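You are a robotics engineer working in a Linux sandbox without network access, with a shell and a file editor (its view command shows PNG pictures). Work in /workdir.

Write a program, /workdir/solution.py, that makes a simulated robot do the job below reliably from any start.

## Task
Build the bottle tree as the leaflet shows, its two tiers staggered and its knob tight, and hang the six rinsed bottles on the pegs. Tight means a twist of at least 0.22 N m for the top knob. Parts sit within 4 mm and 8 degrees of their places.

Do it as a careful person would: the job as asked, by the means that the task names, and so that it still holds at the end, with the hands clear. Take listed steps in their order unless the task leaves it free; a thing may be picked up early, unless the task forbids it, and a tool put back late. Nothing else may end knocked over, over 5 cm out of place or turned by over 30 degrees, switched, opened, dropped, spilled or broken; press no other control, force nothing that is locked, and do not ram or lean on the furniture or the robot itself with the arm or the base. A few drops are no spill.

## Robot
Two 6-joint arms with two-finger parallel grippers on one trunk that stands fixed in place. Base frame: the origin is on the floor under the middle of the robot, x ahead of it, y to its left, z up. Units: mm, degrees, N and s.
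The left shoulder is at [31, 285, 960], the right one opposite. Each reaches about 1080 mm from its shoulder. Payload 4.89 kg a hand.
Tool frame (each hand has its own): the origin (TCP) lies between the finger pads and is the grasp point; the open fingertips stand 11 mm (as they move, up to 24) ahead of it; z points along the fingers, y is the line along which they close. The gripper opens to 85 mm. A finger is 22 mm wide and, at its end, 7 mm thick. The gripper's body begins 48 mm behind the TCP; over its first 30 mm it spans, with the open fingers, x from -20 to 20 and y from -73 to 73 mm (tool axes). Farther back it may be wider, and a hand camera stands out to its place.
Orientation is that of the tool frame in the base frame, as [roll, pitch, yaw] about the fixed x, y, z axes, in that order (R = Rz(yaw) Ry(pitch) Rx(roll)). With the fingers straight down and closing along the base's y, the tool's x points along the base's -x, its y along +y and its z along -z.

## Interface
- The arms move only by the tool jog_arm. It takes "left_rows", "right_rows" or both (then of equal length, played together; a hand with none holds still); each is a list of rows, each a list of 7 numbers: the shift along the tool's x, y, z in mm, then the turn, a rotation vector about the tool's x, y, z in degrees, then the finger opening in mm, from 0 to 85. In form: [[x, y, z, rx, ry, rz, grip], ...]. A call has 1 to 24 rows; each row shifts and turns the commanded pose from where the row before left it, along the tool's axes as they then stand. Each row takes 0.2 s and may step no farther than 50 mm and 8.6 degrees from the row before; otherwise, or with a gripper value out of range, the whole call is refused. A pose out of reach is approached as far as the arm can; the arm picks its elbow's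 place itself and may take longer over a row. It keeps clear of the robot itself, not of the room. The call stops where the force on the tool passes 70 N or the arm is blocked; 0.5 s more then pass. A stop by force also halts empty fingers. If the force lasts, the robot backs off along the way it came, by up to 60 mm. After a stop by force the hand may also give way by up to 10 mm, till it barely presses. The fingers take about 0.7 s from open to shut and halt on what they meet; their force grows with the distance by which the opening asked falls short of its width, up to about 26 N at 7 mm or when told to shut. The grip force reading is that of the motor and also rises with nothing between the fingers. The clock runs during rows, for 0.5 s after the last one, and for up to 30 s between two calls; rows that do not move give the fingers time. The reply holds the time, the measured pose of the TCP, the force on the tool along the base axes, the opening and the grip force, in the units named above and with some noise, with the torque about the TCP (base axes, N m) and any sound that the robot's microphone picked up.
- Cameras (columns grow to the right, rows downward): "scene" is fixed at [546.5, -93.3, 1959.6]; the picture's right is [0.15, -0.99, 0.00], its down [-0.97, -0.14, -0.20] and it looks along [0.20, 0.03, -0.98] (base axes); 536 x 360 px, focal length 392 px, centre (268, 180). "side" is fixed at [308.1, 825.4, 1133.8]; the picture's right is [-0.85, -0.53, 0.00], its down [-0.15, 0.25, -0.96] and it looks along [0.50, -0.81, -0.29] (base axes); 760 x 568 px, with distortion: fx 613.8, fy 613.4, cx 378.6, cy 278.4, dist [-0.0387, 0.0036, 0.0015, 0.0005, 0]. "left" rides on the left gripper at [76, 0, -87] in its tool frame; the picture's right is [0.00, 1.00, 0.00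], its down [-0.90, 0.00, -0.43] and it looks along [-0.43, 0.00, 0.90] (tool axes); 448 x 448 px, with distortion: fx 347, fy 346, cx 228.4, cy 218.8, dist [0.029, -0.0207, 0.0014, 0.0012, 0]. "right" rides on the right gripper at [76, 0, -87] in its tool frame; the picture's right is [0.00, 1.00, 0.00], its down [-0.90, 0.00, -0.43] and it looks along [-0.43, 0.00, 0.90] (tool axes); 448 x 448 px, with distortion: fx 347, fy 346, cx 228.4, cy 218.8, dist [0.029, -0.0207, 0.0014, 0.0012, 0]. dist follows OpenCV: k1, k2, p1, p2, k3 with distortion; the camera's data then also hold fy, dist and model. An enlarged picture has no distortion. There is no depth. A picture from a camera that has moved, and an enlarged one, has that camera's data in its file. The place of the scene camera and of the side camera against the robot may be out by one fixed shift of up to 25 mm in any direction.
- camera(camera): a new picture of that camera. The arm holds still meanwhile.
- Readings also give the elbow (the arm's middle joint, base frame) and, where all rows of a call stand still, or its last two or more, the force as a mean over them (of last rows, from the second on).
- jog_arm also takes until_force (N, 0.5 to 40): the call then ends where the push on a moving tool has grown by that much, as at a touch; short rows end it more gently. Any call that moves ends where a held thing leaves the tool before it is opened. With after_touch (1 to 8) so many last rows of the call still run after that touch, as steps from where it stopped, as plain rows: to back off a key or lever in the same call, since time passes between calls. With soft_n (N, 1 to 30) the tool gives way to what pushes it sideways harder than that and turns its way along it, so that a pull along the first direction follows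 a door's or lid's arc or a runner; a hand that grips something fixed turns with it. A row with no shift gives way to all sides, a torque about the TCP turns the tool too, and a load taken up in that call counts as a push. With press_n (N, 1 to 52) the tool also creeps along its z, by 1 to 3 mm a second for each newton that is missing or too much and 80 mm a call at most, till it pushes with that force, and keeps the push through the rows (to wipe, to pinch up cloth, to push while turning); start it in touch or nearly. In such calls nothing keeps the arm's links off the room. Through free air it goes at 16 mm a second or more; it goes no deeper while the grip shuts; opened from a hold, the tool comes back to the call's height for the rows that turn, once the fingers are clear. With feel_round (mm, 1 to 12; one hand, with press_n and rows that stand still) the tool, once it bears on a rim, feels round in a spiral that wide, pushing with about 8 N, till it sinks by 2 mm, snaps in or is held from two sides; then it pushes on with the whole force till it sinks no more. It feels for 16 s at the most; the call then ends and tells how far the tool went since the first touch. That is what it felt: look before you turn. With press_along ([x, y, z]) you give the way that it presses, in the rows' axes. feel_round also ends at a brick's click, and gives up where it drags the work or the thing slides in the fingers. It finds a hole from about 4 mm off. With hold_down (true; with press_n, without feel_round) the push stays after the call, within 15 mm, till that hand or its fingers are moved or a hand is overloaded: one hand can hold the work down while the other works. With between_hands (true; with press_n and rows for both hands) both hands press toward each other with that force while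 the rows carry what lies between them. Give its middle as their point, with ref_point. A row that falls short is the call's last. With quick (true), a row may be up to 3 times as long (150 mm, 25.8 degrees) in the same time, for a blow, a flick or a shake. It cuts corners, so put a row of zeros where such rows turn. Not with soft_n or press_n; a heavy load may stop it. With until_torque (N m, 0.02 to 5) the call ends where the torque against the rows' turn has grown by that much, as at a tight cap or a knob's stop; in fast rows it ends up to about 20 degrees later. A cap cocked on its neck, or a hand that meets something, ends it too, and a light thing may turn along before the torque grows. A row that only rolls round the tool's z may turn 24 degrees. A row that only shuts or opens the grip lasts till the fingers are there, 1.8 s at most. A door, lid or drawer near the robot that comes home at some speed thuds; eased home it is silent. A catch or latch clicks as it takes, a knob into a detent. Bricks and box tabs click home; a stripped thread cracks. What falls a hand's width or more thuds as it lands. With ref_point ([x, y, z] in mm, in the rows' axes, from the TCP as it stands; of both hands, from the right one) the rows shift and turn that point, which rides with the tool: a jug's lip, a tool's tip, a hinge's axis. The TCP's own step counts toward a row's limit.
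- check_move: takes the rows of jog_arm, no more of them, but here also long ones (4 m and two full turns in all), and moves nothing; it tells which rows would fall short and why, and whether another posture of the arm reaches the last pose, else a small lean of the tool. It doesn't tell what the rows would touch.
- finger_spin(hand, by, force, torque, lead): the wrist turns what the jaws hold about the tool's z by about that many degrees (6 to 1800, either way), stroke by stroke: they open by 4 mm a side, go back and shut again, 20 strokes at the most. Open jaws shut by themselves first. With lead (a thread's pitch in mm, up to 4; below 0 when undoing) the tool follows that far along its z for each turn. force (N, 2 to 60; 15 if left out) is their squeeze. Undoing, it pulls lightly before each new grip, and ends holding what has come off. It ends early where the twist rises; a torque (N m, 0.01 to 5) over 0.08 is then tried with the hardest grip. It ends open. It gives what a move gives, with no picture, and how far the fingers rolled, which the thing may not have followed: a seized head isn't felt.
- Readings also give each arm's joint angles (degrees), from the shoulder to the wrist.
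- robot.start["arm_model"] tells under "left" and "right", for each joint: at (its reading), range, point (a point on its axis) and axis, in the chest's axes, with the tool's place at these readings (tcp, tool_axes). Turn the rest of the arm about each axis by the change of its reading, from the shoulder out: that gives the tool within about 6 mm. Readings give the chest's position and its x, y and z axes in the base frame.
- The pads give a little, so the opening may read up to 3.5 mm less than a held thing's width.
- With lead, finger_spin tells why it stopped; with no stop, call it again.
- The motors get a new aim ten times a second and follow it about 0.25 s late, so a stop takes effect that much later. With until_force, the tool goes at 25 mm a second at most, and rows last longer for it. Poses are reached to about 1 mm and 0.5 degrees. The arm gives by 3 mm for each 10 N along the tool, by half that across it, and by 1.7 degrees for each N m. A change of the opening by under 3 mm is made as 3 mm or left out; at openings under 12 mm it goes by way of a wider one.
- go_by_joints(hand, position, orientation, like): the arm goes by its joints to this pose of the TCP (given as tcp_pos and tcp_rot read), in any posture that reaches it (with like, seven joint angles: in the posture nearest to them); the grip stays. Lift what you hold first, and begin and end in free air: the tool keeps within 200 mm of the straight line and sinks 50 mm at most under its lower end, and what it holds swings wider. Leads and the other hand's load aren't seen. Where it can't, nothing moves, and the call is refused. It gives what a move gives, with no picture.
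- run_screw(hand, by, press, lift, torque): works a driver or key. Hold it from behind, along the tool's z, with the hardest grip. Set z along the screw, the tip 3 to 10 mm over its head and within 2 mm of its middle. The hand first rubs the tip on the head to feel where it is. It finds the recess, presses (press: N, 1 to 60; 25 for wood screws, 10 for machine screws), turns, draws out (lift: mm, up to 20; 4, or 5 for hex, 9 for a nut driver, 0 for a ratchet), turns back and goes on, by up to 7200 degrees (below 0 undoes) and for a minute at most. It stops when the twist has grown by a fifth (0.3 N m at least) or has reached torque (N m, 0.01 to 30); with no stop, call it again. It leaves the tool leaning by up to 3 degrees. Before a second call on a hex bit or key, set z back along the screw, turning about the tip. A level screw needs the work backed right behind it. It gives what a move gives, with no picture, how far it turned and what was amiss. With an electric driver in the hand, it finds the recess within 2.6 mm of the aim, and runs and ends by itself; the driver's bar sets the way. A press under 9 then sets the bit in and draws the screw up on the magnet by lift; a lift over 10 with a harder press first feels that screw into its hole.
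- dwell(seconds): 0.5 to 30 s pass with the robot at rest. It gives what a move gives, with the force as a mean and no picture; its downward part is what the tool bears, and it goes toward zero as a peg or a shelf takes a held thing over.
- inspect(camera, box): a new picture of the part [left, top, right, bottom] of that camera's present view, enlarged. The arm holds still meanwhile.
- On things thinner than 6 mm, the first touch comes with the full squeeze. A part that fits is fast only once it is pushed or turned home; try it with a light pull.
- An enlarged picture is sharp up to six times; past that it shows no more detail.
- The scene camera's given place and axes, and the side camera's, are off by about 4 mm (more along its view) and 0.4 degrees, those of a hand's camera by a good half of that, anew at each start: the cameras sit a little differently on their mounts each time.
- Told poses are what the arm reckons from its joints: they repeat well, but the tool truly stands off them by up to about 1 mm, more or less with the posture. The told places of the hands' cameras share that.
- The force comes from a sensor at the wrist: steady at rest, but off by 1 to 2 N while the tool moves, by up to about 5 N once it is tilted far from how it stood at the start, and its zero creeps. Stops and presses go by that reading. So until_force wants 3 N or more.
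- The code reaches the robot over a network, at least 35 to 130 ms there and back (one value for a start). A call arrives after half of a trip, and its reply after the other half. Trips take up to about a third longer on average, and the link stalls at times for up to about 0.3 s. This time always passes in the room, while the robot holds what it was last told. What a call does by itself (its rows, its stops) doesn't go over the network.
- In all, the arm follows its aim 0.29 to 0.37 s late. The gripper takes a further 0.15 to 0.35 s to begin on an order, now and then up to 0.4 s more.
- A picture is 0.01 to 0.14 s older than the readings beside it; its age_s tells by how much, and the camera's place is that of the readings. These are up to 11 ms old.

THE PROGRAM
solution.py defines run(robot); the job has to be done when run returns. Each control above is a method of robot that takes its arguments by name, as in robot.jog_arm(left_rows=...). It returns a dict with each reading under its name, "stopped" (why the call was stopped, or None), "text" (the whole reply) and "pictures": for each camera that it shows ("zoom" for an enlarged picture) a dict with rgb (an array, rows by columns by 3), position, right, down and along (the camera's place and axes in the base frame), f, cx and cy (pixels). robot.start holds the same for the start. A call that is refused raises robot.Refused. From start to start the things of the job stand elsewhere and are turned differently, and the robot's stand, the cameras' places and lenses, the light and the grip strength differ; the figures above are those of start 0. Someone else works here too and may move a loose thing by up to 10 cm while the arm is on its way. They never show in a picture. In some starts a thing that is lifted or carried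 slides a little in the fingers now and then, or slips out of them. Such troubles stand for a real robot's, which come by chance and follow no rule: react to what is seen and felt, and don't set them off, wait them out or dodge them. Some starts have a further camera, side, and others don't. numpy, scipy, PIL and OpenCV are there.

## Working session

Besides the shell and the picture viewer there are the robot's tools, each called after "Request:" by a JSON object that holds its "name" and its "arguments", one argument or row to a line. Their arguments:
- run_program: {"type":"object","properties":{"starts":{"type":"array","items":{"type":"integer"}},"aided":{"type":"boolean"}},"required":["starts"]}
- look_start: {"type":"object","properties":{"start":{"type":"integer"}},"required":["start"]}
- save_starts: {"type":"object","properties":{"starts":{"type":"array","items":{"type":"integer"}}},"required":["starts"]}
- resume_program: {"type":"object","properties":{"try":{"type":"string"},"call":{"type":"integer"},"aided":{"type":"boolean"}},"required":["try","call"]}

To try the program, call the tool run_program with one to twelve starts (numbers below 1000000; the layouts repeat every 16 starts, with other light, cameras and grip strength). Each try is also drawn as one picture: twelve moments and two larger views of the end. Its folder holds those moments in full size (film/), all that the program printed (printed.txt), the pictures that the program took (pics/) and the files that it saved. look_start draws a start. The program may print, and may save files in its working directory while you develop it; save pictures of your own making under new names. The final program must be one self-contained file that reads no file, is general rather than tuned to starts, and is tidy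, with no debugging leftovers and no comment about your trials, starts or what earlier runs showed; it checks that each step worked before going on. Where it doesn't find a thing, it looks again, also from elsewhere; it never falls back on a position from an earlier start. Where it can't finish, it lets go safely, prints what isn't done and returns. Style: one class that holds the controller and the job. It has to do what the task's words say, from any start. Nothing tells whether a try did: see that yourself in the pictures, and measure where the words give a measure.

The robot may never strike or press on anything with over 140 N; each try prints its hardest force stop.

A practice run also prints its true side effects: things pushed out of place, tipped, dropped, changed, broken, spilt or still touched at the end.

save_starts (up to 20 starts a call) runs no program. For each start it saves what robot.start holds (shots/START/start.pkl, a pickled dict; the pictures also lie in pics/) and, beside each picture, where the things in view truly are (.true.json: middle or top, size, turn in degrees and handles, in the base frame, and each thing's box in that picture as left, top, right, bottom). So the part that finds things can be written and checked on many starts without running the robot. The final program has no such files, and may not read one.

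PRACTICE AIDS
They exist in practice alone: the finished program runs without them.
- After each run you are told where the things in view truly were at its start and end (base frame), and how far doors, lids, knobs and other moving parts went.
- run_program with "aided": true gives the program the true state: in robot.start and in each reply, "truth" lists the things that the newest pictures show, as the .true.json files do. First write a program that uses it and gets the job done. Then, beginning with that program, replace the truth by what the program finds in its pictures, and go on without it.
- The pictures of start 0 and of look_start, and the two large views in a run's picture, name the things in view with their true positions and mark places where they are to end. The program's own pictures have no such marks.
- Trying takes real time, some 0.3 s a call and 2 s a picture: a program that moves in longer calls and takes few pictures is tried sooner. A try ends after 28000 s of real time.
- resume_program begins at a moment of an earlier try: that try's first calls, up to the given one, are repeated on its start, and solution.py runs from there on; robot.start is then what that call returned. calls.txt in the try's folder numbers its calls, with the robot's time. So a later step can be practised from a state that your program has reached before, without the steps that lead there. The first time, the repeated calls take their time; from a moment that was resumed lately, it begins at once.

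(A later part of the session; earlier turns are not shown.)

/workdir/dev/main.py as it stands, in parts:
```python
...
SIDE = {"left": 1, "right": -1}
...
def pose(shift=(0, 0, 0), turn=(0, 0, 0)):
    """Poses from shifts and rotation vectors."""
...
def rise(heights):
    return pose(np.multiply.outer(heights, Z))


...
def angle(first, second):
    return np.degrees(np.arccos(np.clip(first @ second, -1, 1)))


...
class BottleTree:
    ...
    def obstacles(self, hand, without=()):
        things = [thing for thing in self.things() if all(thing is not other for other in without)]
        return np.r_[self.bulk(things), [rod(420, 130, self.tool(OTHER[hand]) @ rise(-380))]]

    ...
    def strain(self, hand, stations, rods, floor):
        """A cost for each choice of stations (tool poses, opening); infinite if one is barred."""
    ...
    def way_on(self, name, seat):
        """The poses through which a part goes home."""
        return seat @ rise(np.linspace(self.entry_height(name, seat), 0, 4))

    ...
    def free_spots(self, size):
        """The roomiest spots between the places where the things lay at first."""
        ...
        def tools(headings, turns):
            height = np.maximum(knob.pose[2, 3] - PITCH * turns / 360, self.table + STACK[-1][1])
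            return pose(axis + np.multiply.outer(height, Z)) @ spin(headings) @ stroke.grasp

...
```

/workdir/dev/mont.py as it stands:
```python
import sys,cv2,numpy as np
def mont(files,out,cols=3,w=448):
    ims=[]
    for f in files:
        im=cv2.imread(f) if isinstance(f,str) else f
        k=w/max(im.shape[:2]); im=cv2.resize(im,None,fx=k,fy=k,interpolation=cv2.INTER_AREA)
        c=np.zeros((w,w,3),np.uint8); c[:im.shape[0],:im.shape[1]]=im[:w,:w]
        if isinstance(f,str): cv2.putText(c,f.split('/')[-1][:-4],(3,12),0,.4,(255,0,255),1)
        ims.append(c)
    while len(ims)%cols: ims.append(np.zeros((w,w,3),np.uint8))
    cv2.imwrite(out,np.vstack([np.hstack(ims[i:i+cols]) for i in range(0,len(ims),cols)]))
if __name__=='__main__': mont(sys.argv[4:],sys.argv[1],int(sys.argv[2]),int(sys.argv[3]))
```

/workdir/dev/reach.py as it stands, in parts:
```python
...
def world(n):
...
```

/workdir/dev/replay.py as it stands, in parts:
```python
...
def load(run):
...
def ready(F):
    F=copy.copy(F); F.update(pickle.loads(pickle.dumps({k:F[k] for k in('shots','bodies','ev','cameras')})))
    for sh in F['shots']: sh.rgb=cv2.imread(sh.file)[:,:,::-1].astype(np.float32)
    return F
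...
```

View /workdir/runs/016_start3/film.png

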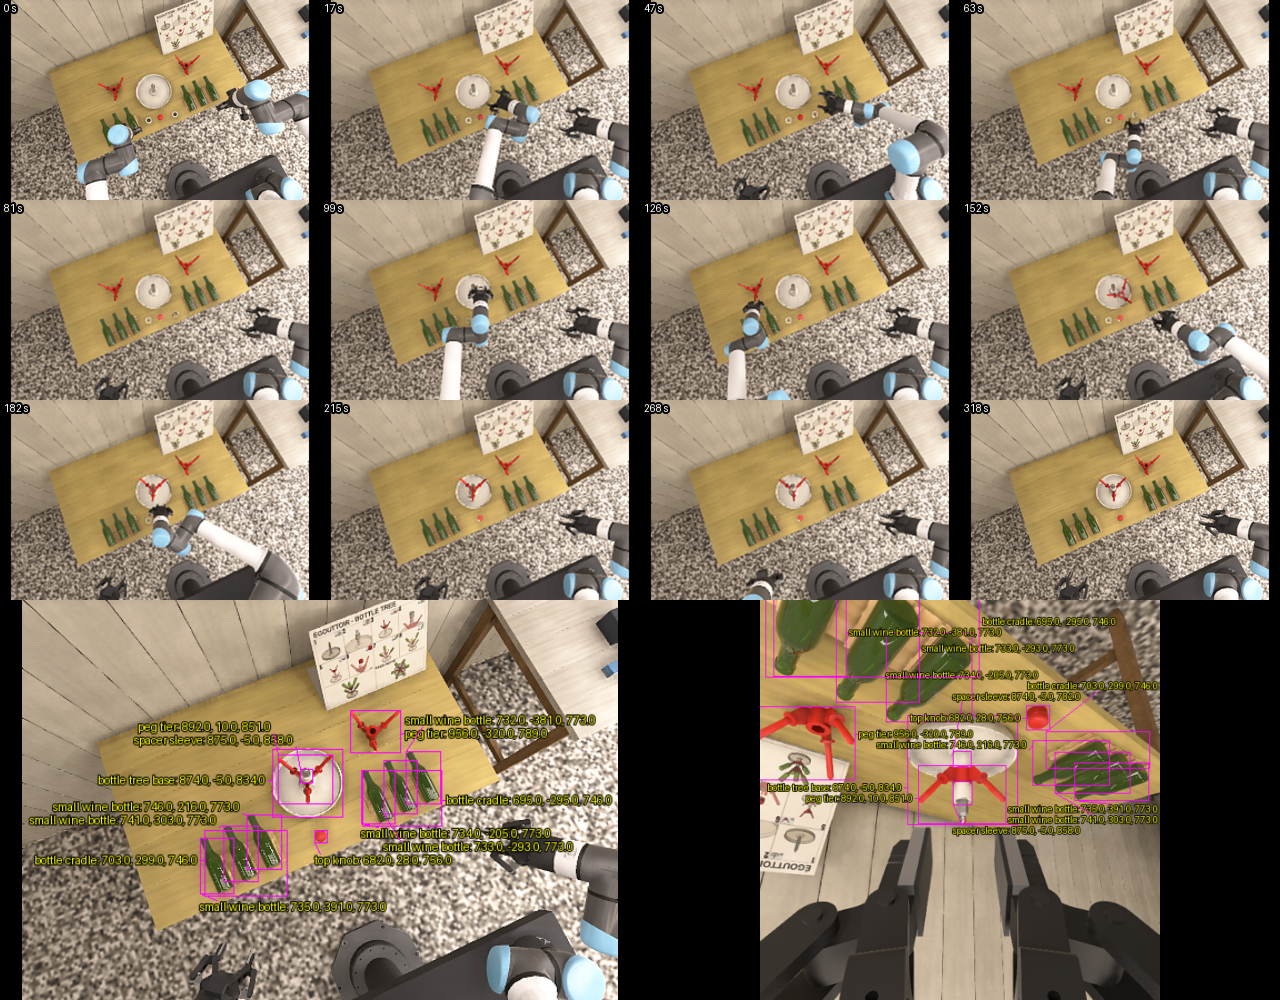

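```bash
cd /workdir; sed -n 120,182p runs/016_start3/moves.txt | cut -c1-210; echo; sed -n 195,240p runs/016_start0/moves.txt | cut -c1-200
```

```text
179 180.9 r line<release 3 (768.1 42.4 916.8) F (-0.3 -0.7 -0.7) M [0.05, -0.07, 0.09] g 27.1  
180 182.2 r travel<park 2 (718.4 9.3 976.3) F (0.4 0.3 0.2) M [-0.02, 0.07, 0.01] g 27.1  
181 186.1 r travel<park 16 (478.7 -326.0 1116.3) F (0.9 -1.2 0.5) M [0.12, 0.12, 0.16] g 27.1  
  fit22 in_place tier seen 469 sup 0.97 at (873.5 -5.5 800.8) moved (-0.8 0.0 -1.0 0.1 -0.1 0.0) err (-0.9 -1.0 -1.2) yaw -0.2
  identify sleeve by scene of 1 score 1.08 at (696.7 105.2 764.5) tilt 0 err (-0.3 -1.8 -0.5) truetilt 0
  plan sleeve left cost 31 grasp (-0.0 0.0 25.0) lean 45
189 189.9 l travel<seize 10 (655.6 117.4 957.9) F (1.6 0.9 1.5) M [-0.1, 0.28, -0.1] g 58.0  
190 191.4 l travel<seize 4 (656.4 118.3 807.2) F (1.3 1.3 1.2) M [-0.12, 0.22, -0.14] g 58.0  
  fit23 seize sleeve seen 128 sup 1.00 at (698.7 105.8 739.5) moved (2.0 0.5 -0.0 0.0 0.2 -0.3) err (1.7 -1.2 -0.5)
192 192.4 l line<settle 1 (658.5 118.6 806.9) F (0.9 0.7 1.2) M [-0.06, 0.15, -0.06] g 58.0  
193 195.5 l line<seize 6 (699.0 106.4 764.3) F (1.4 0.4 1.1) M [-0.04, 0.2, -0.05] g 58.0  
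194 197.6 l grip<seize 1 (699.0 106.5 764.3) F (1.5 0.5 0.9) M [-0.07, 0.2, -0.07] g 39.6  
195 198.6 l line<pick 1 (698.8 106.2 784.2) F (1.5 0.7 0.4) M [-0.06, 0.17, -0.09] g 39.6  
196 200.1 l travel<put 3 (698.8 106.5 884.5) F (1.3 0.5 0.4) M [-0.07, 0.16, -0.07] g 39.6  
197 201.8 l travel<put<mount 5 (815.3 32.6 1014.7) F (1.3 0.9 0.9) M [-0.09, 0.16, -0.11] g 56.4  heard: thud SOUND heard: thud
198 202.8 l travel<put<mount 0 (815.4 33.0 1014.7) F (1.1 1.1 0.9) M [-0.1, 0.15, -0.12] g 56.4  
199 204.3 l grip<release 1 (815.4 32.9 1014.7) F (1.6 0.9 0.8) M [-0.09, 0.19, -0.12] g 59.2  
200 205.8 l line<release 4 (775.9 50.6 1057.2) F (1.4 0.4 0.8) M [-0.02, 0.17, -0.08] g 59.2  
201 209.5 l travel<park 14 (480.8 326.7 1115.6) F (1.3 -0.6 1.2) M [0.12, 0.18, -0.02] g 59.2  
  fit24 track base seen 929 sup 0.87 at (872.9 -5.4 739.9) moved (-1.0 -0.8 0.0 -0.0 0.0 0.2) err (-1.1 -0.4 -0.1) yaw 0.9
  fit25 in_place sleeve seen 47 sup 0.06 at (873.1 -5.7 834.3) moved (-0.4 -0.0 -3.6 0.3 -1.0 0.0) err (-0.9 -0.7 72.3)
  reject sleeve of 10 at (1126.4 -202.1 765.2)
  reject sleeve of 10 at (665.5 -401.4 765.2)
  reject sleeve of 10 at (1127.8 -582.6 765.2)
  reject sleeve of 10 at (666.3 -219.4 765.2)
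  reject sleeve of 10 at (1092.5 -664.5 765.2)
  reject sleeve of 10 at (1258.6 -195.9 765.2)
  reject sleeve of 10 at (684.7 -635.6 765.2)
  reject sleeve of 10 at (664.4 -313.4 765.2)
  reject sleeve of 10 at (1125.9 -445.2 765.2)
  reject sleeve of 10 at (1118.3 -335.2 765.2)
  identify sleeve by scene of 576 score 0.96 at (838.3 33.9 772.9) tilt 0 err (-0.7 -1.1 -0.1) truetilt 180
  plan sleeve left cost 33 grasp (-0.0 0.0 25.0) lean 45
227 220.7 l travel<seize 18 (816.8 69.9 816.2) F (-0.2 -0.9 1.7) M [0.23, 0.02, 0.08] g 59.2  
  fit26 seize sleeve seen 129 sup 0.84 at (839.5 33.4 747.5) moved (1.2 -0.5 -0.4 0.1 0.1 -1.7) err (0.5 -1.6 -0.5)
229 221.6 l line<settle 1 (819.3 71.2 814.7) F (0.0 -0.9 1.7) M [0.25, 0.01, 0.08] g 59.2  
230 224.7 l line<seize 7 (838.9 33.5 772.4) F (-0.3 -1.2 1.5) M [0.26, -0.01, 0.09] g 59.2  
231 226.8 l grip<seize 1 (838.8 33.5 772.6) F (-0.1 -1.0 1.9) M [0.24, 0.02, 0.07] g 38.9  
232 227.7 l line<pick 1 (839.0 33.5 792.4) F (-0.3 -0.6 0.7) M [0.21, -0.03, 0.07] g 38.9  
233 229.6 l travel<put 5 (704.5 99.7 942.5) F (0.4 -0.9 0.4) M [0.16, 0.02, 0.02] g 38.9  
234 231.4 l travel<put 6 (827.1 47.8 1014.7) F (1.3 0.4 0.8) M [-0.02, 0.19, -0.07] g 38.9  
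235 232.7 l travel<put 2 (872.6 -5.9 965.7) F (1.6 0.7 0.7) M [-0.05, 0.23, -0.08] g 38.9  
236 233.6 l line<settle 1 (873.0 -4.7 964.4) F (1.7 0.4 0.6) M [-0.03, 0.21, -0.07] g 38.9  
237 234.4 l line<settle 1 (872.3 -6.1 965.6) F (1.4 0.6 0.8) M [-0.05, 0.2, -0.09] g 38.9  
  fit27 measure_hold sleeve seen 133 sup 0.87 at (872.0 -6.0 940.9) moved (-0.9 -0.5 0.2 -0.1 -0.3 0.3) err (1.0 0.0 -0.1)
  fit27 measure_hold base seen 655 sup 0.59 at (874.1 -5.4 739.9) moved (1.0 0.5 -0.0 0.0 0.0 -0.0) err (0.1 -0.4 -0.1) yaw 0.9
  fit28 measure_hold sleeve seen 133 sup 0.84 at (872.0 -5.9 940.9) moved (-1.0 -0.5 0.3 -0.0 -0.5 2.2) err (1.0 0.1 -0.1)
  fit28 measure_hold base seen 657 sup 0.59 at (874.1 -5.3 739.9) moved (1.0 0.5 -0.0 0.0 0.0 -0.0) err (0.1 -0.3 -0.1) yaw 0.9
241 238.2 l line<let_go 24 (872.9 -5.6 931.9) F (1.7 1.1 1.0) M [-0.1, 0.04, -0.09] g 38.9  stopped in row 11 (left hand): the force on the tool changed by as much as was asked; the commanded pose now lies on t
242 239.9 l grip<release 1 (872.1 -5.3 931.8) F (1.3 0.4 1.1) M [-0.02, 0.19, -0.07] g 57.6  
243 241.4 l line<release 4 (833.0 12.0 974.0) F (1.6 0.5 0.9) M [-0.03, 0.19, -0.08] g 57.6  
244 245.8 l travel<park 17 (481.6 327.1 1116.4) F (1.1 -0.3 1.7) M [0.15, 0.19, -0.02] g 57.6  
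  fit29 track base seen 854 sup 0.81 at (873.1 -5.2 740.0) moved (-0.9 -0.3 0.1 -0.1 0.0 4.9) err (-0.9 -0.2 0.0) yaw 5.8
  reject sleeve of 1 at (873.5 -5.3 932.0)
  reject sleeve of 10 at (1126.3 -202.1 765.2)
  reject sleeve of 10 at (1127.8 -582.6 765.2)
  reject sleeve of 10 at (665.5 -401.4 765.2)
  reject sleeve of 10 at (1258.6 -195.8 765.2)
  reject sleeve of 10 at (684.7 -635.5 765.2)
  reject sleeve of 10 at (666.3 -219.4 765.2)
  reject sleeve of 10 at (1125.9 -445.2 765.2)
  reject sleeve of 10 at (1092.5 -664.5 765.2)
  reject sleeve of 10 at (667.9 -315.2 765.2)

263 309.0 l line<slide 2 (818.9 -28.0 951.4) F (-2.1 0.3 3.9) M [0.31, 0.37, 0.14] g 13.2  
264 310.4 l line<slide 3 (818.6 -27.7 948.1) F (-2.4 1.0 5.9) M [0.25, 0.3, 0.1] g 13.2  
265 311.7 l grip<release 1 (819.7 -28.6 947.0) F (-1.3 0.8 5.0) M [0.22, 0.35, 0.07] g 27.2  
266 313.2 l line<release 3 (780.8 -1.9 984.7) F (-1.4 0.9 4.7) M [0.2, 0.31, 0.07] g 27.2  
267 317.4 l travel<park 16 (478.6 327.9 1114.1) F (-0.8 0.8 3.6) M [0.11, 0.19, 0.04] g 27.2  
  fit35 in_place tier seen 449 sup 0.97 at (889.4 -58.9 877.9) moved (-0.3 0.8 -1.3 -0.3 -0.1 0.1) err (0.4 1.2 -0.1) yaw 0.6
  plan knob right cost 13 grasp (-0.0 0.0 26.0) lean 50
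272 322.1 r travel<seize 13 (641.4 -66.1 805.4) F (0.0 0.4 1.0) M [-0.07, 0.09, 0.03] g 58.0  
  fit36 seize knob seen 108 sup 0.89 at (687.5 -54.1 741.3) moved (0.4 0.7 0.4 0.0 -0.1 0.8) err (0.5 0.9 1.8)
274 323.1 r line<settle 1 (643.9 -67.7 805.4) F (-0.5 1.3 0.9) M [-0.15, 0.03, -0.07] g 58.0  
275 324.1 r line<settle 1 (642.1 -65.3 806.4) F (0.8 1.2 0.8) M [-0.13, 0.15, -0.01] g 58.0  
276 327.2 r line<seize 7 (688.3 -54.7 767.1) F (-0.3 0.4 1.3) M [-0.1, 0.11, 0.03] g 58.0  
277 328.2 r line<settle 1 (686.9 -53.6 767.0) F (-0.1 2.0 -0.2) M [-0.18, -0.04, -0.13] g 58.0  
278 329.1 r line<settle 1 (687.8 -54.2 768.0) F (0.0 2.6 -0.3) M [-0.24, -0.03, -0.19] g 58.0  
279 331.1 r grip<seize 1 (687.8 -54.2 767.9) F (-0.4 2.2 0.0) M [-0.21, -0.02, -0.17] g 39.5  
280 332.2 r line<pick 2 (687.9 -54.5 787.5) F (0.0 1.5 0.0) M [-0.16, 0.04, -0.09] g 39.5  
281 333.6 r travel<put<mount 2 (687.2 -54.4 848.4) F (-0.8 1.3 0.0) M [-0.15, -0.07, -0.09] g 56.0  
282 334.7 r travel<put<mount 0 (687.2 -54.4 847.9) F (-0.6 1.4 0.1) M [-0.14, -0.05, -0.09] g 56.0  
283 336.2 r grip<release 1 (687.2 -54.3 848.0) F (-1.0 1.6 0.1) M [-0.17, -0.09, -0.12] g 59.1  
284 337.6 r line<release 3 (643.0 -66.6 885.6) F (-0.3 1.6 0.7) M [-0.15, 0.04, -0.11] g 59.1  
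285 341.1 r travel<park 12 (479.0 -326.5 1115.7) F (-1.2 1.7 0.4) M [-0.19, -0.09, -0.14] g 59.1  
  fit37 track base seen 1214 sup 0.83 at (889.3 -58.8 741.3) moved (-0.6 0.1 0.2 0.0 0.1 -0.0) err (1.3 0.2 1.3) yaw 1.5
  fit38 in_place knob seen 168 sup 0.05 at (889.9 -59.3 928.7) moved (-0.1 -0.0 4.4 0.2 -0.4 0.1) err (122.9 -88.3 185.2)
  identify knob by scene of 14 score 1.03 at (760.5 22.5 760.9) tilt 90 err (-0.6 -0.4 0.9) truetilt 90
  fit39 track base seen 1202 sup 0.84 at (889.1 -58.7 741.5) moved (-0.2 -0.0 0.2 0.0 0.1 0.0) err (1.1 0.3 1.5) yaw 1.5
  fit40 track base seen 1200 sup 0.84 at (888.9 -58.7 741.6) moved (-0.2 -0.0 0.1 -0.0 0.0 0.0) err (0.9 0.3 1.6) yaw 1.5
  fit41 track base seen 1200 sup 0.84 at (888.8 -58.7 741.7) moved (-0.1 -0.0 0.1 -0.0 0.0 0.0) err (0.8 0.3 1.7) yaw 1.5
  fit42 track base seen 1205 sup 0.84 at (888.8 -58.6 741.7) moved (-0.0 0.0 0.0 -0.0 0.0 0.0) err (0.8 0.4 1.7) yaw 1.5
```

```bash
cd /workdir/dev; cat t_id.py; cat t_plan.py; cat replay.py; cat h_drop.py; ls ../runs/016_start3/pics | wc -l; ls ../runs/016_start3/pics | head -5; ls ../runs/016_start3
```

```text
"offline: identification of fallen things from drop.pkl"
from reach import *
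import time
def test(n):
    D=pickle.load(open(f'/workdir/runs/014_start{n}/drop.pkl','rb')); s=world(n); s.base.pose=D['base']; s.table=D['table']; s.loose=[]; s.layout=[]
    s.cameras={sh.name:sh.camera for sh in D['shots'][:3]}; used=[]
    def take(name,target=None,radius=None):
        if target is None: sh=[sh for sh in D['shots'][:3] if sh.name==name][0]
        else:
            sh=min([sh for sh in D['shots'][3:] if sh.name==name],key=lambda sh:norm(sh.about['centre']-target))
            if norm(sh.about['centre']-target)>50: 
                sh=[sh for sh in D['shots'][:3] if sh.name==name][0]
                if radius>150: sh=[sh for sh in D['shots'][3:] if sh.name==name and 'sleeve' in sh.about['name'] and norm(sh.about['centre']-target)<130 and not any(norm(middle_of(t)-sh.about['centre'])<20 for t in s.loose)]; sh=sh[0] if sh else D['shots'][0]
        used.append(sh); return copy.copy(sh)
    s.take=take; t0=time.process_time()
    for _ in range(2): s.find_loose('scene')
    out=[f'start {n} cpu {time.process_time()-t0:.0f}']
    for t in D['truth']:
        k={'eeve':'sleeve','tier':'tier','knob':'knob','ttle':'bottle'}.get(t['name'][-4:])
        if not k: continue
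        def cs(th): return [transform(th.pose@spin(a),np.array([{'sleeve':(0,0,20),'knob':(0,0,16.5),'tier':(23,0,49),'bottle':(0,0,95)}[k]],float))[0] for a in(0,120,240)]
        c=[(norm(p-t['centre']),p,th) for th in s.loose if th.name==k for p in cs(th)]
        d,p,th=min(c,key=lambda c:c[0],default=(99,0,0))
        out.append(f"  {k} tilt {t['tilt']} z {t['centre'][2]}: "+(f"err {f1(p-t['centre'])} tilt {angle(th.pose[:3,2],Z):.0f} score {th.score:.2f}" if d<40 else 'MISSED'))
    out.append(f'  found {len(s.loose)}')
    return '\n'.join(out)
if __name__=='__main__':
    with mp.Pool(2) as p:
        for r in p.imap(test,(0,2,3,5)): print(r)
from reach import *
import time
if __name__=='__main__':
    A=[]
    for n in range(16):
        b=world(n).base.pose; A.append((n,round(b[0,3]),round(b[1,3]),round(np.degrees(np.arctan2(b[1,0],b[0,0])))))
    A.append((13,861,24,-85))
    with mp.Pool(2) as p:
        for r in p.imap(sim,A): print(r)
import pickle,glob,sys,json,copy
sys.path.insert(0,'/workdir/dev')
import main; from main import *
import mont
exec(open('/workdir/dev/hook.py').read().split('class Spy')[0])
def load(run):
    d=glob.glob(f'/workdir/runs/{run}')[0]; out=[]
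    pics=sorted(glob.glob(d+'/pics/*_zoom.json'),key=lambda f:int(f.split('/')[-1].split('_')[0])); J=[json.load(open(f)) for f in pics]
    with open(d+'/fits.pkl','rb') as f:
        while True:
            try: F=pickle.load(f)
            except EOFError: break
            for b in F['bodies']:
                if not isinstance(b.starts[0],tuple): b.starts=list(zip(b.things,b.starts))
            for t in F['ev']+[t for b in F['bodies'] for t,_ in b.starts]: t.kind=KINDS[t.name]
            for sh in F['shots']:
                c=[(int(p.split('/')[-1].split('_')[0]),p) for p,j in zip(pics,J) if abs(j['f']-sh.f)<.11 and norm(j['position']-sh.told[:3,3])<.12 and norm(j['along']-sh.told[:3,2])<3e-4 and abs(j['cx']-.5-sh.centre[0])<.11]
                k=getattr(sh,'pic',None)
                sh.file=pics[k][:-4]+'png' if k is not None else min(c,key=lambda c:abs(c[0]-sh.call))[1][:-4]+'png'
            out.append(F)
    return out
def ready(F):
    F=copy.copy(F); F.update(pickle.loads(pickle.dumps({k:F[k] for k in('shots','bodies','ev','cameras')})))
    for sh in F['shots']: sh.rgb=cv2.imread(sh.file)[:,:,::-1].astype(np.float32)
    return F
def refit(F,reaches=None):
    fit_outlines(F['shots'],F['bodies'],F['ev'],reaches or F['reaches'],F['cameras']); return F
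def overlay(F,k=2):
    ims=[]
    for sh in F['shots']:
        im=cv2.resize(sh.rgb[:,:,::-1].astype(np.uint8),None,fx=k,fy=k)
        for b in F['bodies']:
            for th in b.things:
                P,N=outline(sh,th,[o for o in F['ev'] if o is not th])
                if not len(P): continue
                px,dp=project(sh,P); sc=sh.f/np.median(dp); m,ok=find_edges(sh,th.kind.colour,px,N,np.clip(max(1.2,2*th.kind.haze)*sc,2.5,45))
                for p,a,o in zip(px,m,ok): cv2.circle(im,tuple(int(round(v*k+(k-1)/2)) for v in p),2,(255,255,0) if o and abs(a)<max(1.2,max(.6,th.kind.haze)*sc) else (255,0,255),-1)
        ims.append(im)
    return ims
def err(F,b):
    T=[true_pose(t) for tr in F['truth'] for t in (tr or [])]; th=b.things[0]
    p=th.pose[:3,3]+(95*th.pose[:3,2] if th.name=='bottle' else 0)
    return min([(norm(p-c),f1(p-c)) for n,c,t in T if n==th.name],default=(0,''))[1]
if __name__=='__main__':
    L=load(sys.argv[1]); ims=[]
    for n in sys.argv[2:]:
        F=refit(ready(L[int(n)-1])); print(n,F['who'],[(b.things[0].name,b.seen,round(b.support,2)) for b in F['bodies']]); ims+=overlay(F)
    mont.mont(ims,'/tmp/a.png',min(len(ims),3 if len(ims)<10 else 5),560 if len(ims)<10 else 380)
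import random
class Drop(Dev):
    cut=None
    def follow(s,hand,path,**o):
        if s.cut is not None and s.held:
            n=len(path)-1
            if s.cut<n:
                rows=np.c_[(*offset(path[:-1],path[1:]),np.where(np.arange(n)<s.cut,s.opening[hand],s.opening[hand]+30))][:s.cut+3][-24:].tolist()
                s.opening[hand]+=30; s.cut=None
                s.readings=s.robot.jog_arm(**{hand+'_rows':rows}); print('dropped at',f1(s.tool(hand)[:3,3])); raise RuntimeError('dropped')
            s.cut-=n
        return Dev.follow(s,hand,path,**o)
def run(robot):
    s=Drop(Spy(robot)); s.calibrate(); s.survey('sleeve'); rnd=random.Random(int(s.base.pose[0,3]*100))
    tier=s.base.pose@rise(62)
    todo=list(s.loose); out=[]
    for name in('tier','sleeve','knob','bottle','sleeve','tier','bottle'):
        seat={'tier':tier,'sleeve':s.base.pose@rise(22),'knob':s.base.pose@rise(183),'bottle':tier@PEGS[rnd.randrange(3)]}[name]
        try:
            plan=s.best_plan(name,seat,tuple(SIDE)); s.pick(plan); seat=seat@plan.put_turn
            s.cut=rnd.randrange(0,8); s.travel(plan.hand,seat@rise(s.entry_height(name,seat))@inv(plan.hold)); s.cut=0; s.line(plan.hand,s.tool(plan.hand))
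        except RuntimeError as e: print(name,e)
        s.cut=None; s.held=None
        try:
            s.line(plan.hand,rise(60)@s.tool(plan.hand)); s.park()
        except RuntimeError as e: print('park',e)
        s.robot.dwell(seconds=3)
        sh=s.take('scene'); T=s.robot.truth
        print([(t['name'][-6:],t['centre'],t['size']) for t in T if name in t['name'].replace('tree base','').replace('bottle cradle','') and not any(norm(np.subtract(t['centre'],middle_of(o)))<45 for o in s.loose)])
        for o in s.loose: pass
    shots=[s.take(c) for c in s.cameras]
    for t in s.robot.truths[shots[0].call]:
        if 'cradle' in t['name'] or 'base' in t['name']: continue
        for c in s.cameras:
            sh=s.take(c,np.array(t['centre'],float),{'w':135,'i':115}.get('w' if 'wine' in t['name'] else 'i' if 'tier' in t['name'] else '',55)); sh.about=t; shots.append(sh)
    pickle.dump(dict(shots=shots,truth=s.robot.truths[shots[0].call],base=s.base.pose,table=s.table),open('drop.pkl','wb'))
514
000_left.json
000_left.png
000_right.json
000_right.png
000_scene.json
calls.txt
film
film.png
fits.pkl
moves.txt
pics
printed.txt
solution.py
```

```bash
cd /workdir/dev; export OMP_NUM_THREADS=1; cat reach.py | head -60; python3 replay.py 016_start3 27
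```

```text
"offline: can every step be planned with the base at (x,y,yaw)?"
from replay import *
import multiprocessing as mp
class R: Refused=KeyError
def world(n):
    r=R(); r.start=pickle.load(open(f'/workdir/shots/{n}/start.pkl','rb')); s=BottleTree(r); s.table=740.
    for t in json.load(open(f'/workdir/shots/{n}/pics/000_scene.true.json'))['things']:
        k,c,_=true_pose(t)
        if k=='base': s.base=make_thing(k,pose(c)@spin(t['yaw']))
        elif k=='bottle': s.loose.append(make_thing(k,pose(c)@spin(t['yaw']-90)@pose(turn=90*Y)@rise(-95)))
        elif k and 'cradle' not in t['name']: s.loose.append(make_thing(k,pose(c)@spin(t['yaw'])))
    s.readings=dict(s.readings)
    for h in SIDE:
        at=s.aim(h,np.array([390,400*SIDE[h],1130]),WORK_MIDDLE+120*Z); s.readings[h+'_tcp_pos']=at[:3,3]; s.readings[h+'_tcp_rot']=Rotation.from_matrix(at[:3,:3]).as_euler('xyz',degrees=True)
    s.layout=[make_thing(t.name,t.pose) for t in s.loose]; s.base_home=s.base.pose[:3,3]
    return s
def sim(a):
    n,x,y,yaw=a; s=world(n); s.base.pose=pose((x,y,740))@spin(yaw); out=[]
    def mount(name,carrier,place,hands=tuple(SIDE)):
        try:
            p=s.best_plan(name,carrier.pose@place,hands); out.append(f'{p.hand[0]}{p.cost:.0f}'); s.forget(p.thing)
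        except (RuntimeError,AttributeError): out.append('X'+name[0]); s.forget([t for t in s.loose if t.name==name][0])
        t=make_thing(name,carrier.pose@place); s.mounted.append(t); return t
    s.mount=mount; main.print=lambda *a:None
    s.build(); k=mount('knob',s.base,rise(KNOB_START))
    try: st=s.plan_stroke(k); out.append(f'[{st.sweep} lean{angle(st.grasp[:3,2],-Z):.0f}]')
    except RuntimeError: out.append('XSTROKE')
    k.pose=s.base.pose@rise(174); s.hang()
    return f'{a} '+' '.join(out)
if __name__=='__main__':
    A=[(4,x,y,yaw) for x in(930,960,990) for y in(0,60) for yaw in(-93,-70)]+[(4,900,0,-93)]
    with mp.Pool(2) as p:
        for r in p.imap(sim,A): print(r)
27 measure_hold [('sleeve', 133, np.float64(0.86)), ('base', 655, np.float64(0.59))]
```

View /tmp/a.png

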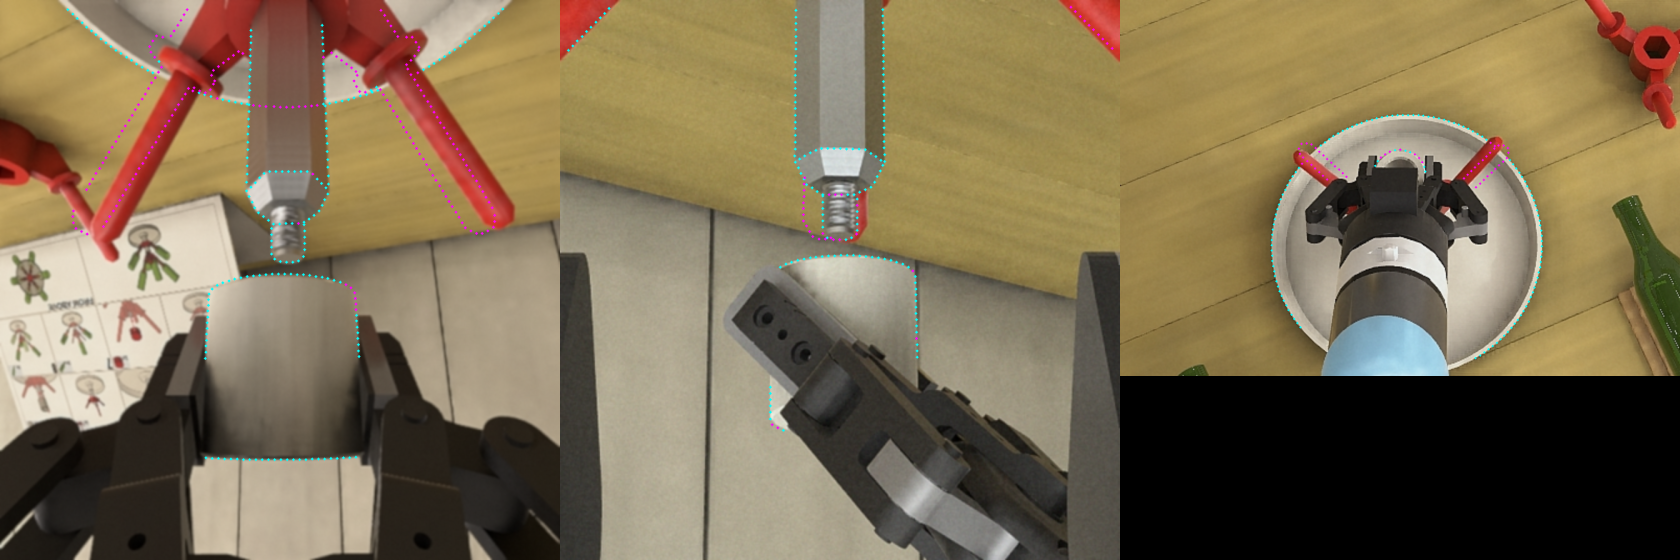

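```bash
cd /workdir/dev; export OMP_NUM_THREADS=1; cat > t_knob.py <<'E'
from reach import *
def scene(run,n,k=-1):
    F=ready(load(run)[k]); s=world(n); ev=F['ev']; s.base=ev[0]; s.table=s.base.pose[2,3]
    s.mounted=[t for t in ev[1:] if norm(t.pose[:2,3]-s.base.pose[:2,3])<5]; s.loose=[t for t in ev[1:] if all(t is not m for m in s.mounted)]
    return s
if __name__=='__main__':
    s=scene('016_start0',0); k=[t for t in s.loose if t.name=='knob'][0]; print(k.pose.round(2), s.base.pose[:3,3])
    kind=k.kind; g=kind.grasps
    for hand in SIDE:
        rods, others = s.obstacles(hand), s.obstacles(hand, [k])
        take=k.pose@kind.turns@g.tools[:,None]
        a=s.strain(hand,[(take,kind.opening)],rods,s.table); b=s.strain(hand,[(take@rise(-60),kind.opening)],rods,s.table)
        way=s.way_on('knob',s.base.pose@rise(183)); st=[(at@kind.turns@g.tools[:,None],kind.width) for at in way]
        p=s.strain(hand,st,others,s.table)
        for i in range(len(g.tools)): print(hand,f'lean {angle(g.tools[i][:3,2],-Z):.0f} h {g.tools[i][2,3]:.0f}',a[i].min().round(),b[i].min().round(),(a+b)[i].min().round(),'put',p[i].min().round())
    print(s.free_spots(kind.size))
E
python3 t_knob.py
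```

```text
[[ 0.0000e+00 -7.1000e-01 -7.0000e-01  7.7794e+02]
 [ 0.0000e+00  7.0000e-01 -7.1000e-01  4.0400e+01]
 [ 1.0000e+00 -0.0000e+00  0.0000e+00  7.6093e+02]
 [ 0.0000e+00  0.0000e+00  0.0000e+00  1.0000e+00]] [888.82019665 -58.65057175 741.65372195]
left lean 30 h 26 inf 6.0 inf put 3.0
left lean 30 h 26 inf 8.0 inf put 5.0
left lean 20 h 26 inf inf inf put 16.0
left lean 20 h 26 inf inf inf put 18.0
left lean 40 h 26 inf 3.0 inf put 3.0
left lean 40 h 26 inf 2.0 inf put 4.0
left lean 50 h 26 inf 2.0 inf put 2.0
left lean 50 h 26 inf 1.0 inf put 5.0
left lean 50 h 23 inf 2.0 inf put 3.0
left lean 50 h 23 inf 1.0 inf put 7.0
left lean 35 h 25 inf 3.0 inf put 3.0
left lean 35 h 25 inf 3.0 inf put 6.0
left lean 65 h 22 inf 1.0 inf put 22.0
left lean 65 h 22 inf 1.0 inf put 23.0
left lean 0 h 26 inf inf inf put inf
left lean 0 h 26 inf inf inf put inf
left lean 90 h 19 inf 1.0 inf put inf
left lean 90 h 19 inf 1.0 inf put inf
left lean 130 h 9 inf 3.0 inf put inf
left lean 130 h 9 inf 1.0 inf put inf
left lean 145 h 7 inf 8.0 inf put inf
left lean 145 h 7 inf 6.0 inf put inf
left lean 115 h 10 inf 2.0 inf put inf
left lean 115 h 10 inf 1.0 inf put inf
right lean 30 h 26 inf 9.0 inf put 2.0
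right lean 30 h 26 inf 2.0 inf put 4.0
right lean 20 h 26 inf inf inf put 2.0
right lean 20 h 26 inf inf inf put 4.0
right lean 40 h 26 inf 2.0 inf put 2.0
right lean 40 h 26 inf 1.0 inf put 3.0
right lean 50 h 26 inf 3.0 inf put 1.0
right lean 50 h 26 inf 0.0 inf put 3.0
right lean 50 h 23 inf 2.0 inf put 2.0
right lean 50 h 23 inf 0.0 inf put 4.0
right lean 35 h 25 inf 3.0 inf put 2.0
right lean 35 h 25 inf 1.0 inf put 4.0
right lean 65 h 22 inf 3.0 inf put 16.0
right lean 65 h 22 inf 0.0 inf put 44.0
right lean 0 h 26 inf inf inf put inf
right lean 0 h 26 inf inf inf put inf
right lean 90 h 19 inf 10.0 inf put inf
right lean 90 h 19 inf 0.0 inf put inf
right lean 130 h 9 inf inf inf put inf
right lean 130 h 9 inf inf inf put inf
right lean 145 h 7 inf inf inf put inf
right lean 145 h 7 inf inf inf put inf
right lean 115 h 10 inf inf inf put inf
right lean 115 h 10 inf inf inf put inf
[array([668.        , -79.        , 741.65372195]), array([ 927.66916242, -275.14286543,  741.65372195]), array([681.16666667,  86.66666667, 741.65372195])]
```

View /workdir/runs/016_start0/film.png

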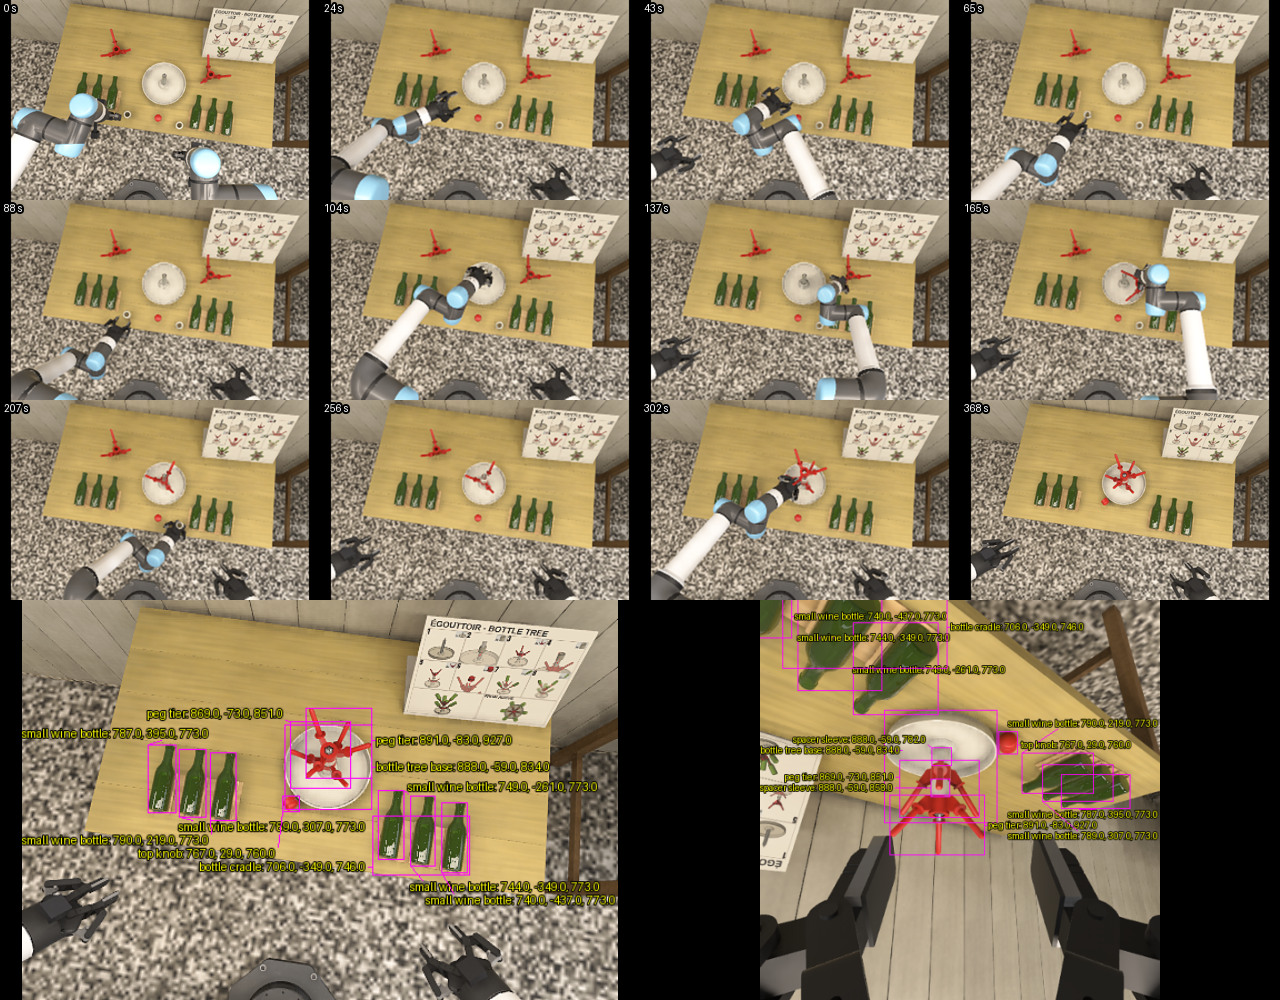

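```bash
cd /workdir; grep -h "identify" runs/01[56]_*/moves.txt | awk '{for(i=1;i<=NF;i++) if($i=="score") s=$(i+1); print s, $0}' | sort -n | head -24 | cut -c1-150; cd dev; cat ed.py; export OMP_NUM_THREADS=1; time python3 t_id.py
```

```text
0.75   identify sleeve by scene of 10 score 0.75 at (657.9 -370.0 762.9) tilt 97 err (-14.1 -257.0 3.5) truetilt 0
0.78   identify sleeve by right of 10 score 0.78 at (657.0 -210.8 761.9) tilt 95 err (-212.0 -206.2 -19.6) truetilt 0
0.79   identify sleeve by scene of 10 score 0.79 at (656.1 -424.6 761.8) tilt 97 err (-203.0 -429.8 -19.6) truetilt 0
0.84   identify bottle by scene of 1 score 0.84 at (719.2 -367.0 773.4) tilt 90 err (1.2 0.4 0.4) truetilt 90
0.87   identify bottle by scene of 1 score 0.87 at (737.5 -347.2 772.5) tilt 90 err (1.5 0.8 -0.5) truetilt 90
0.90   identify bottle by scene of 1 score 0.90 at (724.6 -435.2 772.6) tilt 90 err (0.6 -0.0 -0.4) truetilt 90
0.91   identify bottle by scene of 1 score 0.91 at (721.6 -424.8 772.8) tilt 90 err (0.6 1.5 -0.2) truetilt 90
0.92   identify bottle by scene of 1 score 0.92 at (709.1 333.7 773.0) tilt 90 err (1.1 0.7 -0.0) truetilt 90
0.92   identify bottle by scene of 1 score 0.92 at (713.4 -233.2 773.0) tilt 90 err (0.4 2.0 -0.0) truetilt 90
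0.92   identify bottle by scene of 1 score 0.92 at (715.1 -321.6 773.0) tilt 90 err (0.1 1.7 -0.0) truetilt 90
0.92   identify bottle by scene of 1 score 0.92 at (724.6 -435.2 772.9) tilt 90 err (1.6 1.0 -0.1) truetilt 90
0.93   identify bottle by scene of 1 score 0.93 at (715.9 -293.2 772.3) tilt 90 err (-0.1 -0.3 -0.7) truetilt 90
0.93   identify bottle by scene of 1 score 0.93 at (723.3 -329.1 773.0) tilt 90 err (0.3 0.5 -0.0) truetilt 90
0.93   identify bottle by scene of 1 score 0.93 at (775.9 -236.5 774.0) tilt 81 err (-0.3 2.1 3.2) truetilt 99
0.94   identify bottle by scene of 1 score 0.94 at (729.4 -347.4 773.0) tilt 90 err (2.4 0.7 -0.0) truetilt 90
0.94   identify bottle by scene of 1 score 0.94 at (731.5 368.3 773.2) tilt 90 err (-0.6 -1.3 0.2) truetilt 90
0.94   identify bottle by scene of 1 score 0.94 at (732.8 -259.1 773.0) tilt 90 err (0.8 1.0 0.0) truetilt 90
0.95   identify bottle by scene of 1 score 0.95 at (709.4 422.1 773.0) tilt 90 err (1.4 1.0 -0.0) truetilt 90
0.95   identify bottle by scene of 1 score 0.95 at (726.3 -325.9 773.8) tilt 90 err (1.3 1.3 0.8) truetilt 90
0.95   identify bottle by scene of 1 score 0.95 at (734.6 398.9 773.8) tilt 90 err (0.5 0.6 0.8) truetilt 90
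0.95   identify bottle by scene of 1 score 0.95 at (764.1 379.8 773.4) tilt 90 err (1.1 0.0 0.4) truetilt 90
0.95   identify knob by scene of 14 score 0.95 at (815.5 28.3 774.2) tilt 0 err (0.5 1.3 1.7) truetilt 0
0.96   identify bottle by scene of 1 score 0.96 at (715.4 -453.4 773.2) tilt 90 err (1.4 -0.2 0.2) truetilt 90
0.96   identify bottle by scene of 1 score 0.96 at (720.7 -365.4 773.2) tilt 90 err (1.7 -0.3 0.2) truetilt 90
"usage: from ed import *; rep(old,new); fn(name,newsrc); save()"
import re
P='/workdir/dev/main.py'; S=[open(P).read()]
def rep(a,b):
    assert S[0].count(a)==1,(S[0].count(a),a); S[0]=S[0].replace(a,b)
def fn(name,new):
    m=re.search(r'^( *)def '+name+r'\(',S[0],re.M) if not name.startswith('.') else re.search(r'^(    )def '+name[1:]+r'\(',S[0],re.M)
    ind=len(m.group(1)); lines=S[0][m.start():].split('\n'); n=1
    while n<len(lines) and (not lines[n].strip() or len(lines[n])-len(lines[n].lstrip())>ind): n+=1
    while not lines[n-1].strip(): n-=1
    new=new.strip('\n')
    if not new: 
        while not lines[n].strip(): n+=1
    S[0]=S[0][:m.start()]+'\n'.join(([new] if new else [])+lines[n:])
def save(): open(P,'w').write(S[0]); compile(S[0],P,'exec')
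start 0 cpu 12
  sleeve tilt 90 z 768.0: err (0.1 0.4 0.8) tilt 90 score 0.96
  tier tilt 59 z 774.0: err (1.5 0.5 1.1) tilt 59 score 1.02
  bottle tilt 90 z 773.0: err (-0.2 -0.9 0.0) tilt 90 score 0.96
  bottle tilt 90 z 773.0: err (-0.4 -1.1 -0.0) tilt 90 score 1.07
  bottle tilt 90 z 773.0: err (-0.1 -1.1 0.0) tilt 90 score 0.99
  sleeve tilt 90 z 768.0: err (-0.2 0.7 0.9) tilt 90 score 0.83
  tier tilt 59 z 774.0: err (0.8 0.9 1.2) tilt 59 score 1.03
  bottle tilt 85 z 774.0: err (-0.5 0.5 1.4) tilt 95 score 0.90
  bottle tilt 90 z 767.0: err (-2.9 1.0 5.8) tilt 90 score 0.79
  bottle tilt 90 z 773.0: err (1.5 -0.2 0.0) tilt 90 score 1.10
  knob tilt 180 z 764.0: err (0.1 -0.0 1.4) tilt 180 score 1.02
  found 11
start 2 cpu 12
  sleeve tilt 90 z 65.0: MISSED
  tier tilt 60 z 774.0: err (-1.1 0.2 1.4) tilt 59 score 1.00
  bottle tilt 90 z 773.0: err (0.4 -0.3 0.2) tilt 90 score 1.07
  bottle tilt 85 z 775.0: err (-1.6 0.0 2.4) tilt 96 score 0.91
  bottle tilt 90 z 767.0: err (-1.7 -0.2 5.9) tilt 90 score 0.98
  sleeve tilt 90 z 768.0: err (-0.2 -0.4 1.0) tilt 90 score 0.77
  tier tilt 59 z 774.0: err (0.6 1.0 1.4) tilt 59 score 1.03
  bottle tilt 90 z 773.0: err (0.5 0.3 0.2) tilt 90 score 1.05
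  bottle tilt 90 z 773.0: err (1.6 -0.1 0.2) tilt 90 score 0.97
  bottle tilt 90 z 773.0: err (1.1 0.0 0.2) tilt 90 score 0.96
  knob tilt 180 z 764.0: err (0.0 0.3 1.6) tilt 180 score 1.05
  found 10
start 3 cpu 8
  sleeve tilt 90 z 759.0: err (-0.7 -1.7 1.6) tilt 90 score 0.93
  tier tilt 45 z 790.0: err (0.0 -1.1 -0.9) tilt 45 score 0.94
  bottle tilt 90 z 773.0: err (-0.1 -1.3 -0.3) tilt 90 score 1.07
  bottle tilt 96 z 768.0: err (-1.9 -2.2 0.9) tilt 84 score 0.74
  bottle tilt 90 z 773.0: err (-1.0 -1.9 -0.3) tilt 90 score 1.05
  sleeve tilt 90 z 768.0: err (-0.0 -1.4 0.5) tilt 90 score 0.86
  tier tilt 0 z 797.0: err (0.4 -0.2 0.6) tilt 0 score 1.09
  bottle tilt 90 z 773.0: err (-0.9 -1.2 -0.2) tilt 90 score 1.03
  bottle tilt 90 z 767.0: err (-2.4 -0.4 5.4) tilt 90 score 1.01
  bottle tilt 90 z 773.0: err (1.7 -1.2 -0.3) tilt 90 score 1.06
  knob tilt 89 z 768.0: err (-0.3 -1.2 0.6) tilt 90 score 0.79
  found 11
start 5 cpu 14
  sleeve tilt 180 z 760.0: err (0.2 -0.5 0.8) tilt 0 score 1.01
  tier tilt 59 z 804.0: err (0.8 -0.1 0.7) tilt 59 score 1.06
  bottle tilt 90 z 773.0: err (1.8 -0.6 -0.1) tilt 90 score 1.10
  bottle tilt 90 z 767.0: err (-2.5 0.3 5.7) tilt 90 score 1.07
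  bottle tilt 90 z 773.0: err (0.8 -0.6 -0.1) tilt 90 score 1.10
  sleeve tilt 180 z 768.0: MISSED
  tier tilt 52 z 806.0: err (-0.5 -0.3 -0.0) tilt 52 score 0.94
  bottle tilt 90 z 773.0: err (-0.2 -0.0 -0.0) tilt 90 score 1.00
  bottle tilt 90 z 773.0: err (-0.1 0.4 -0.1) tilt 90 score 0.95
  bottle tilt 90 z 773.0: err (0.1 -0.7 -0.0) tilt 90 score 1.10
  knob tilt 38 z 773.0: MISSED
  found 9
real	0m27.423s
user	0m46.258s
sys	0m0.502s
```

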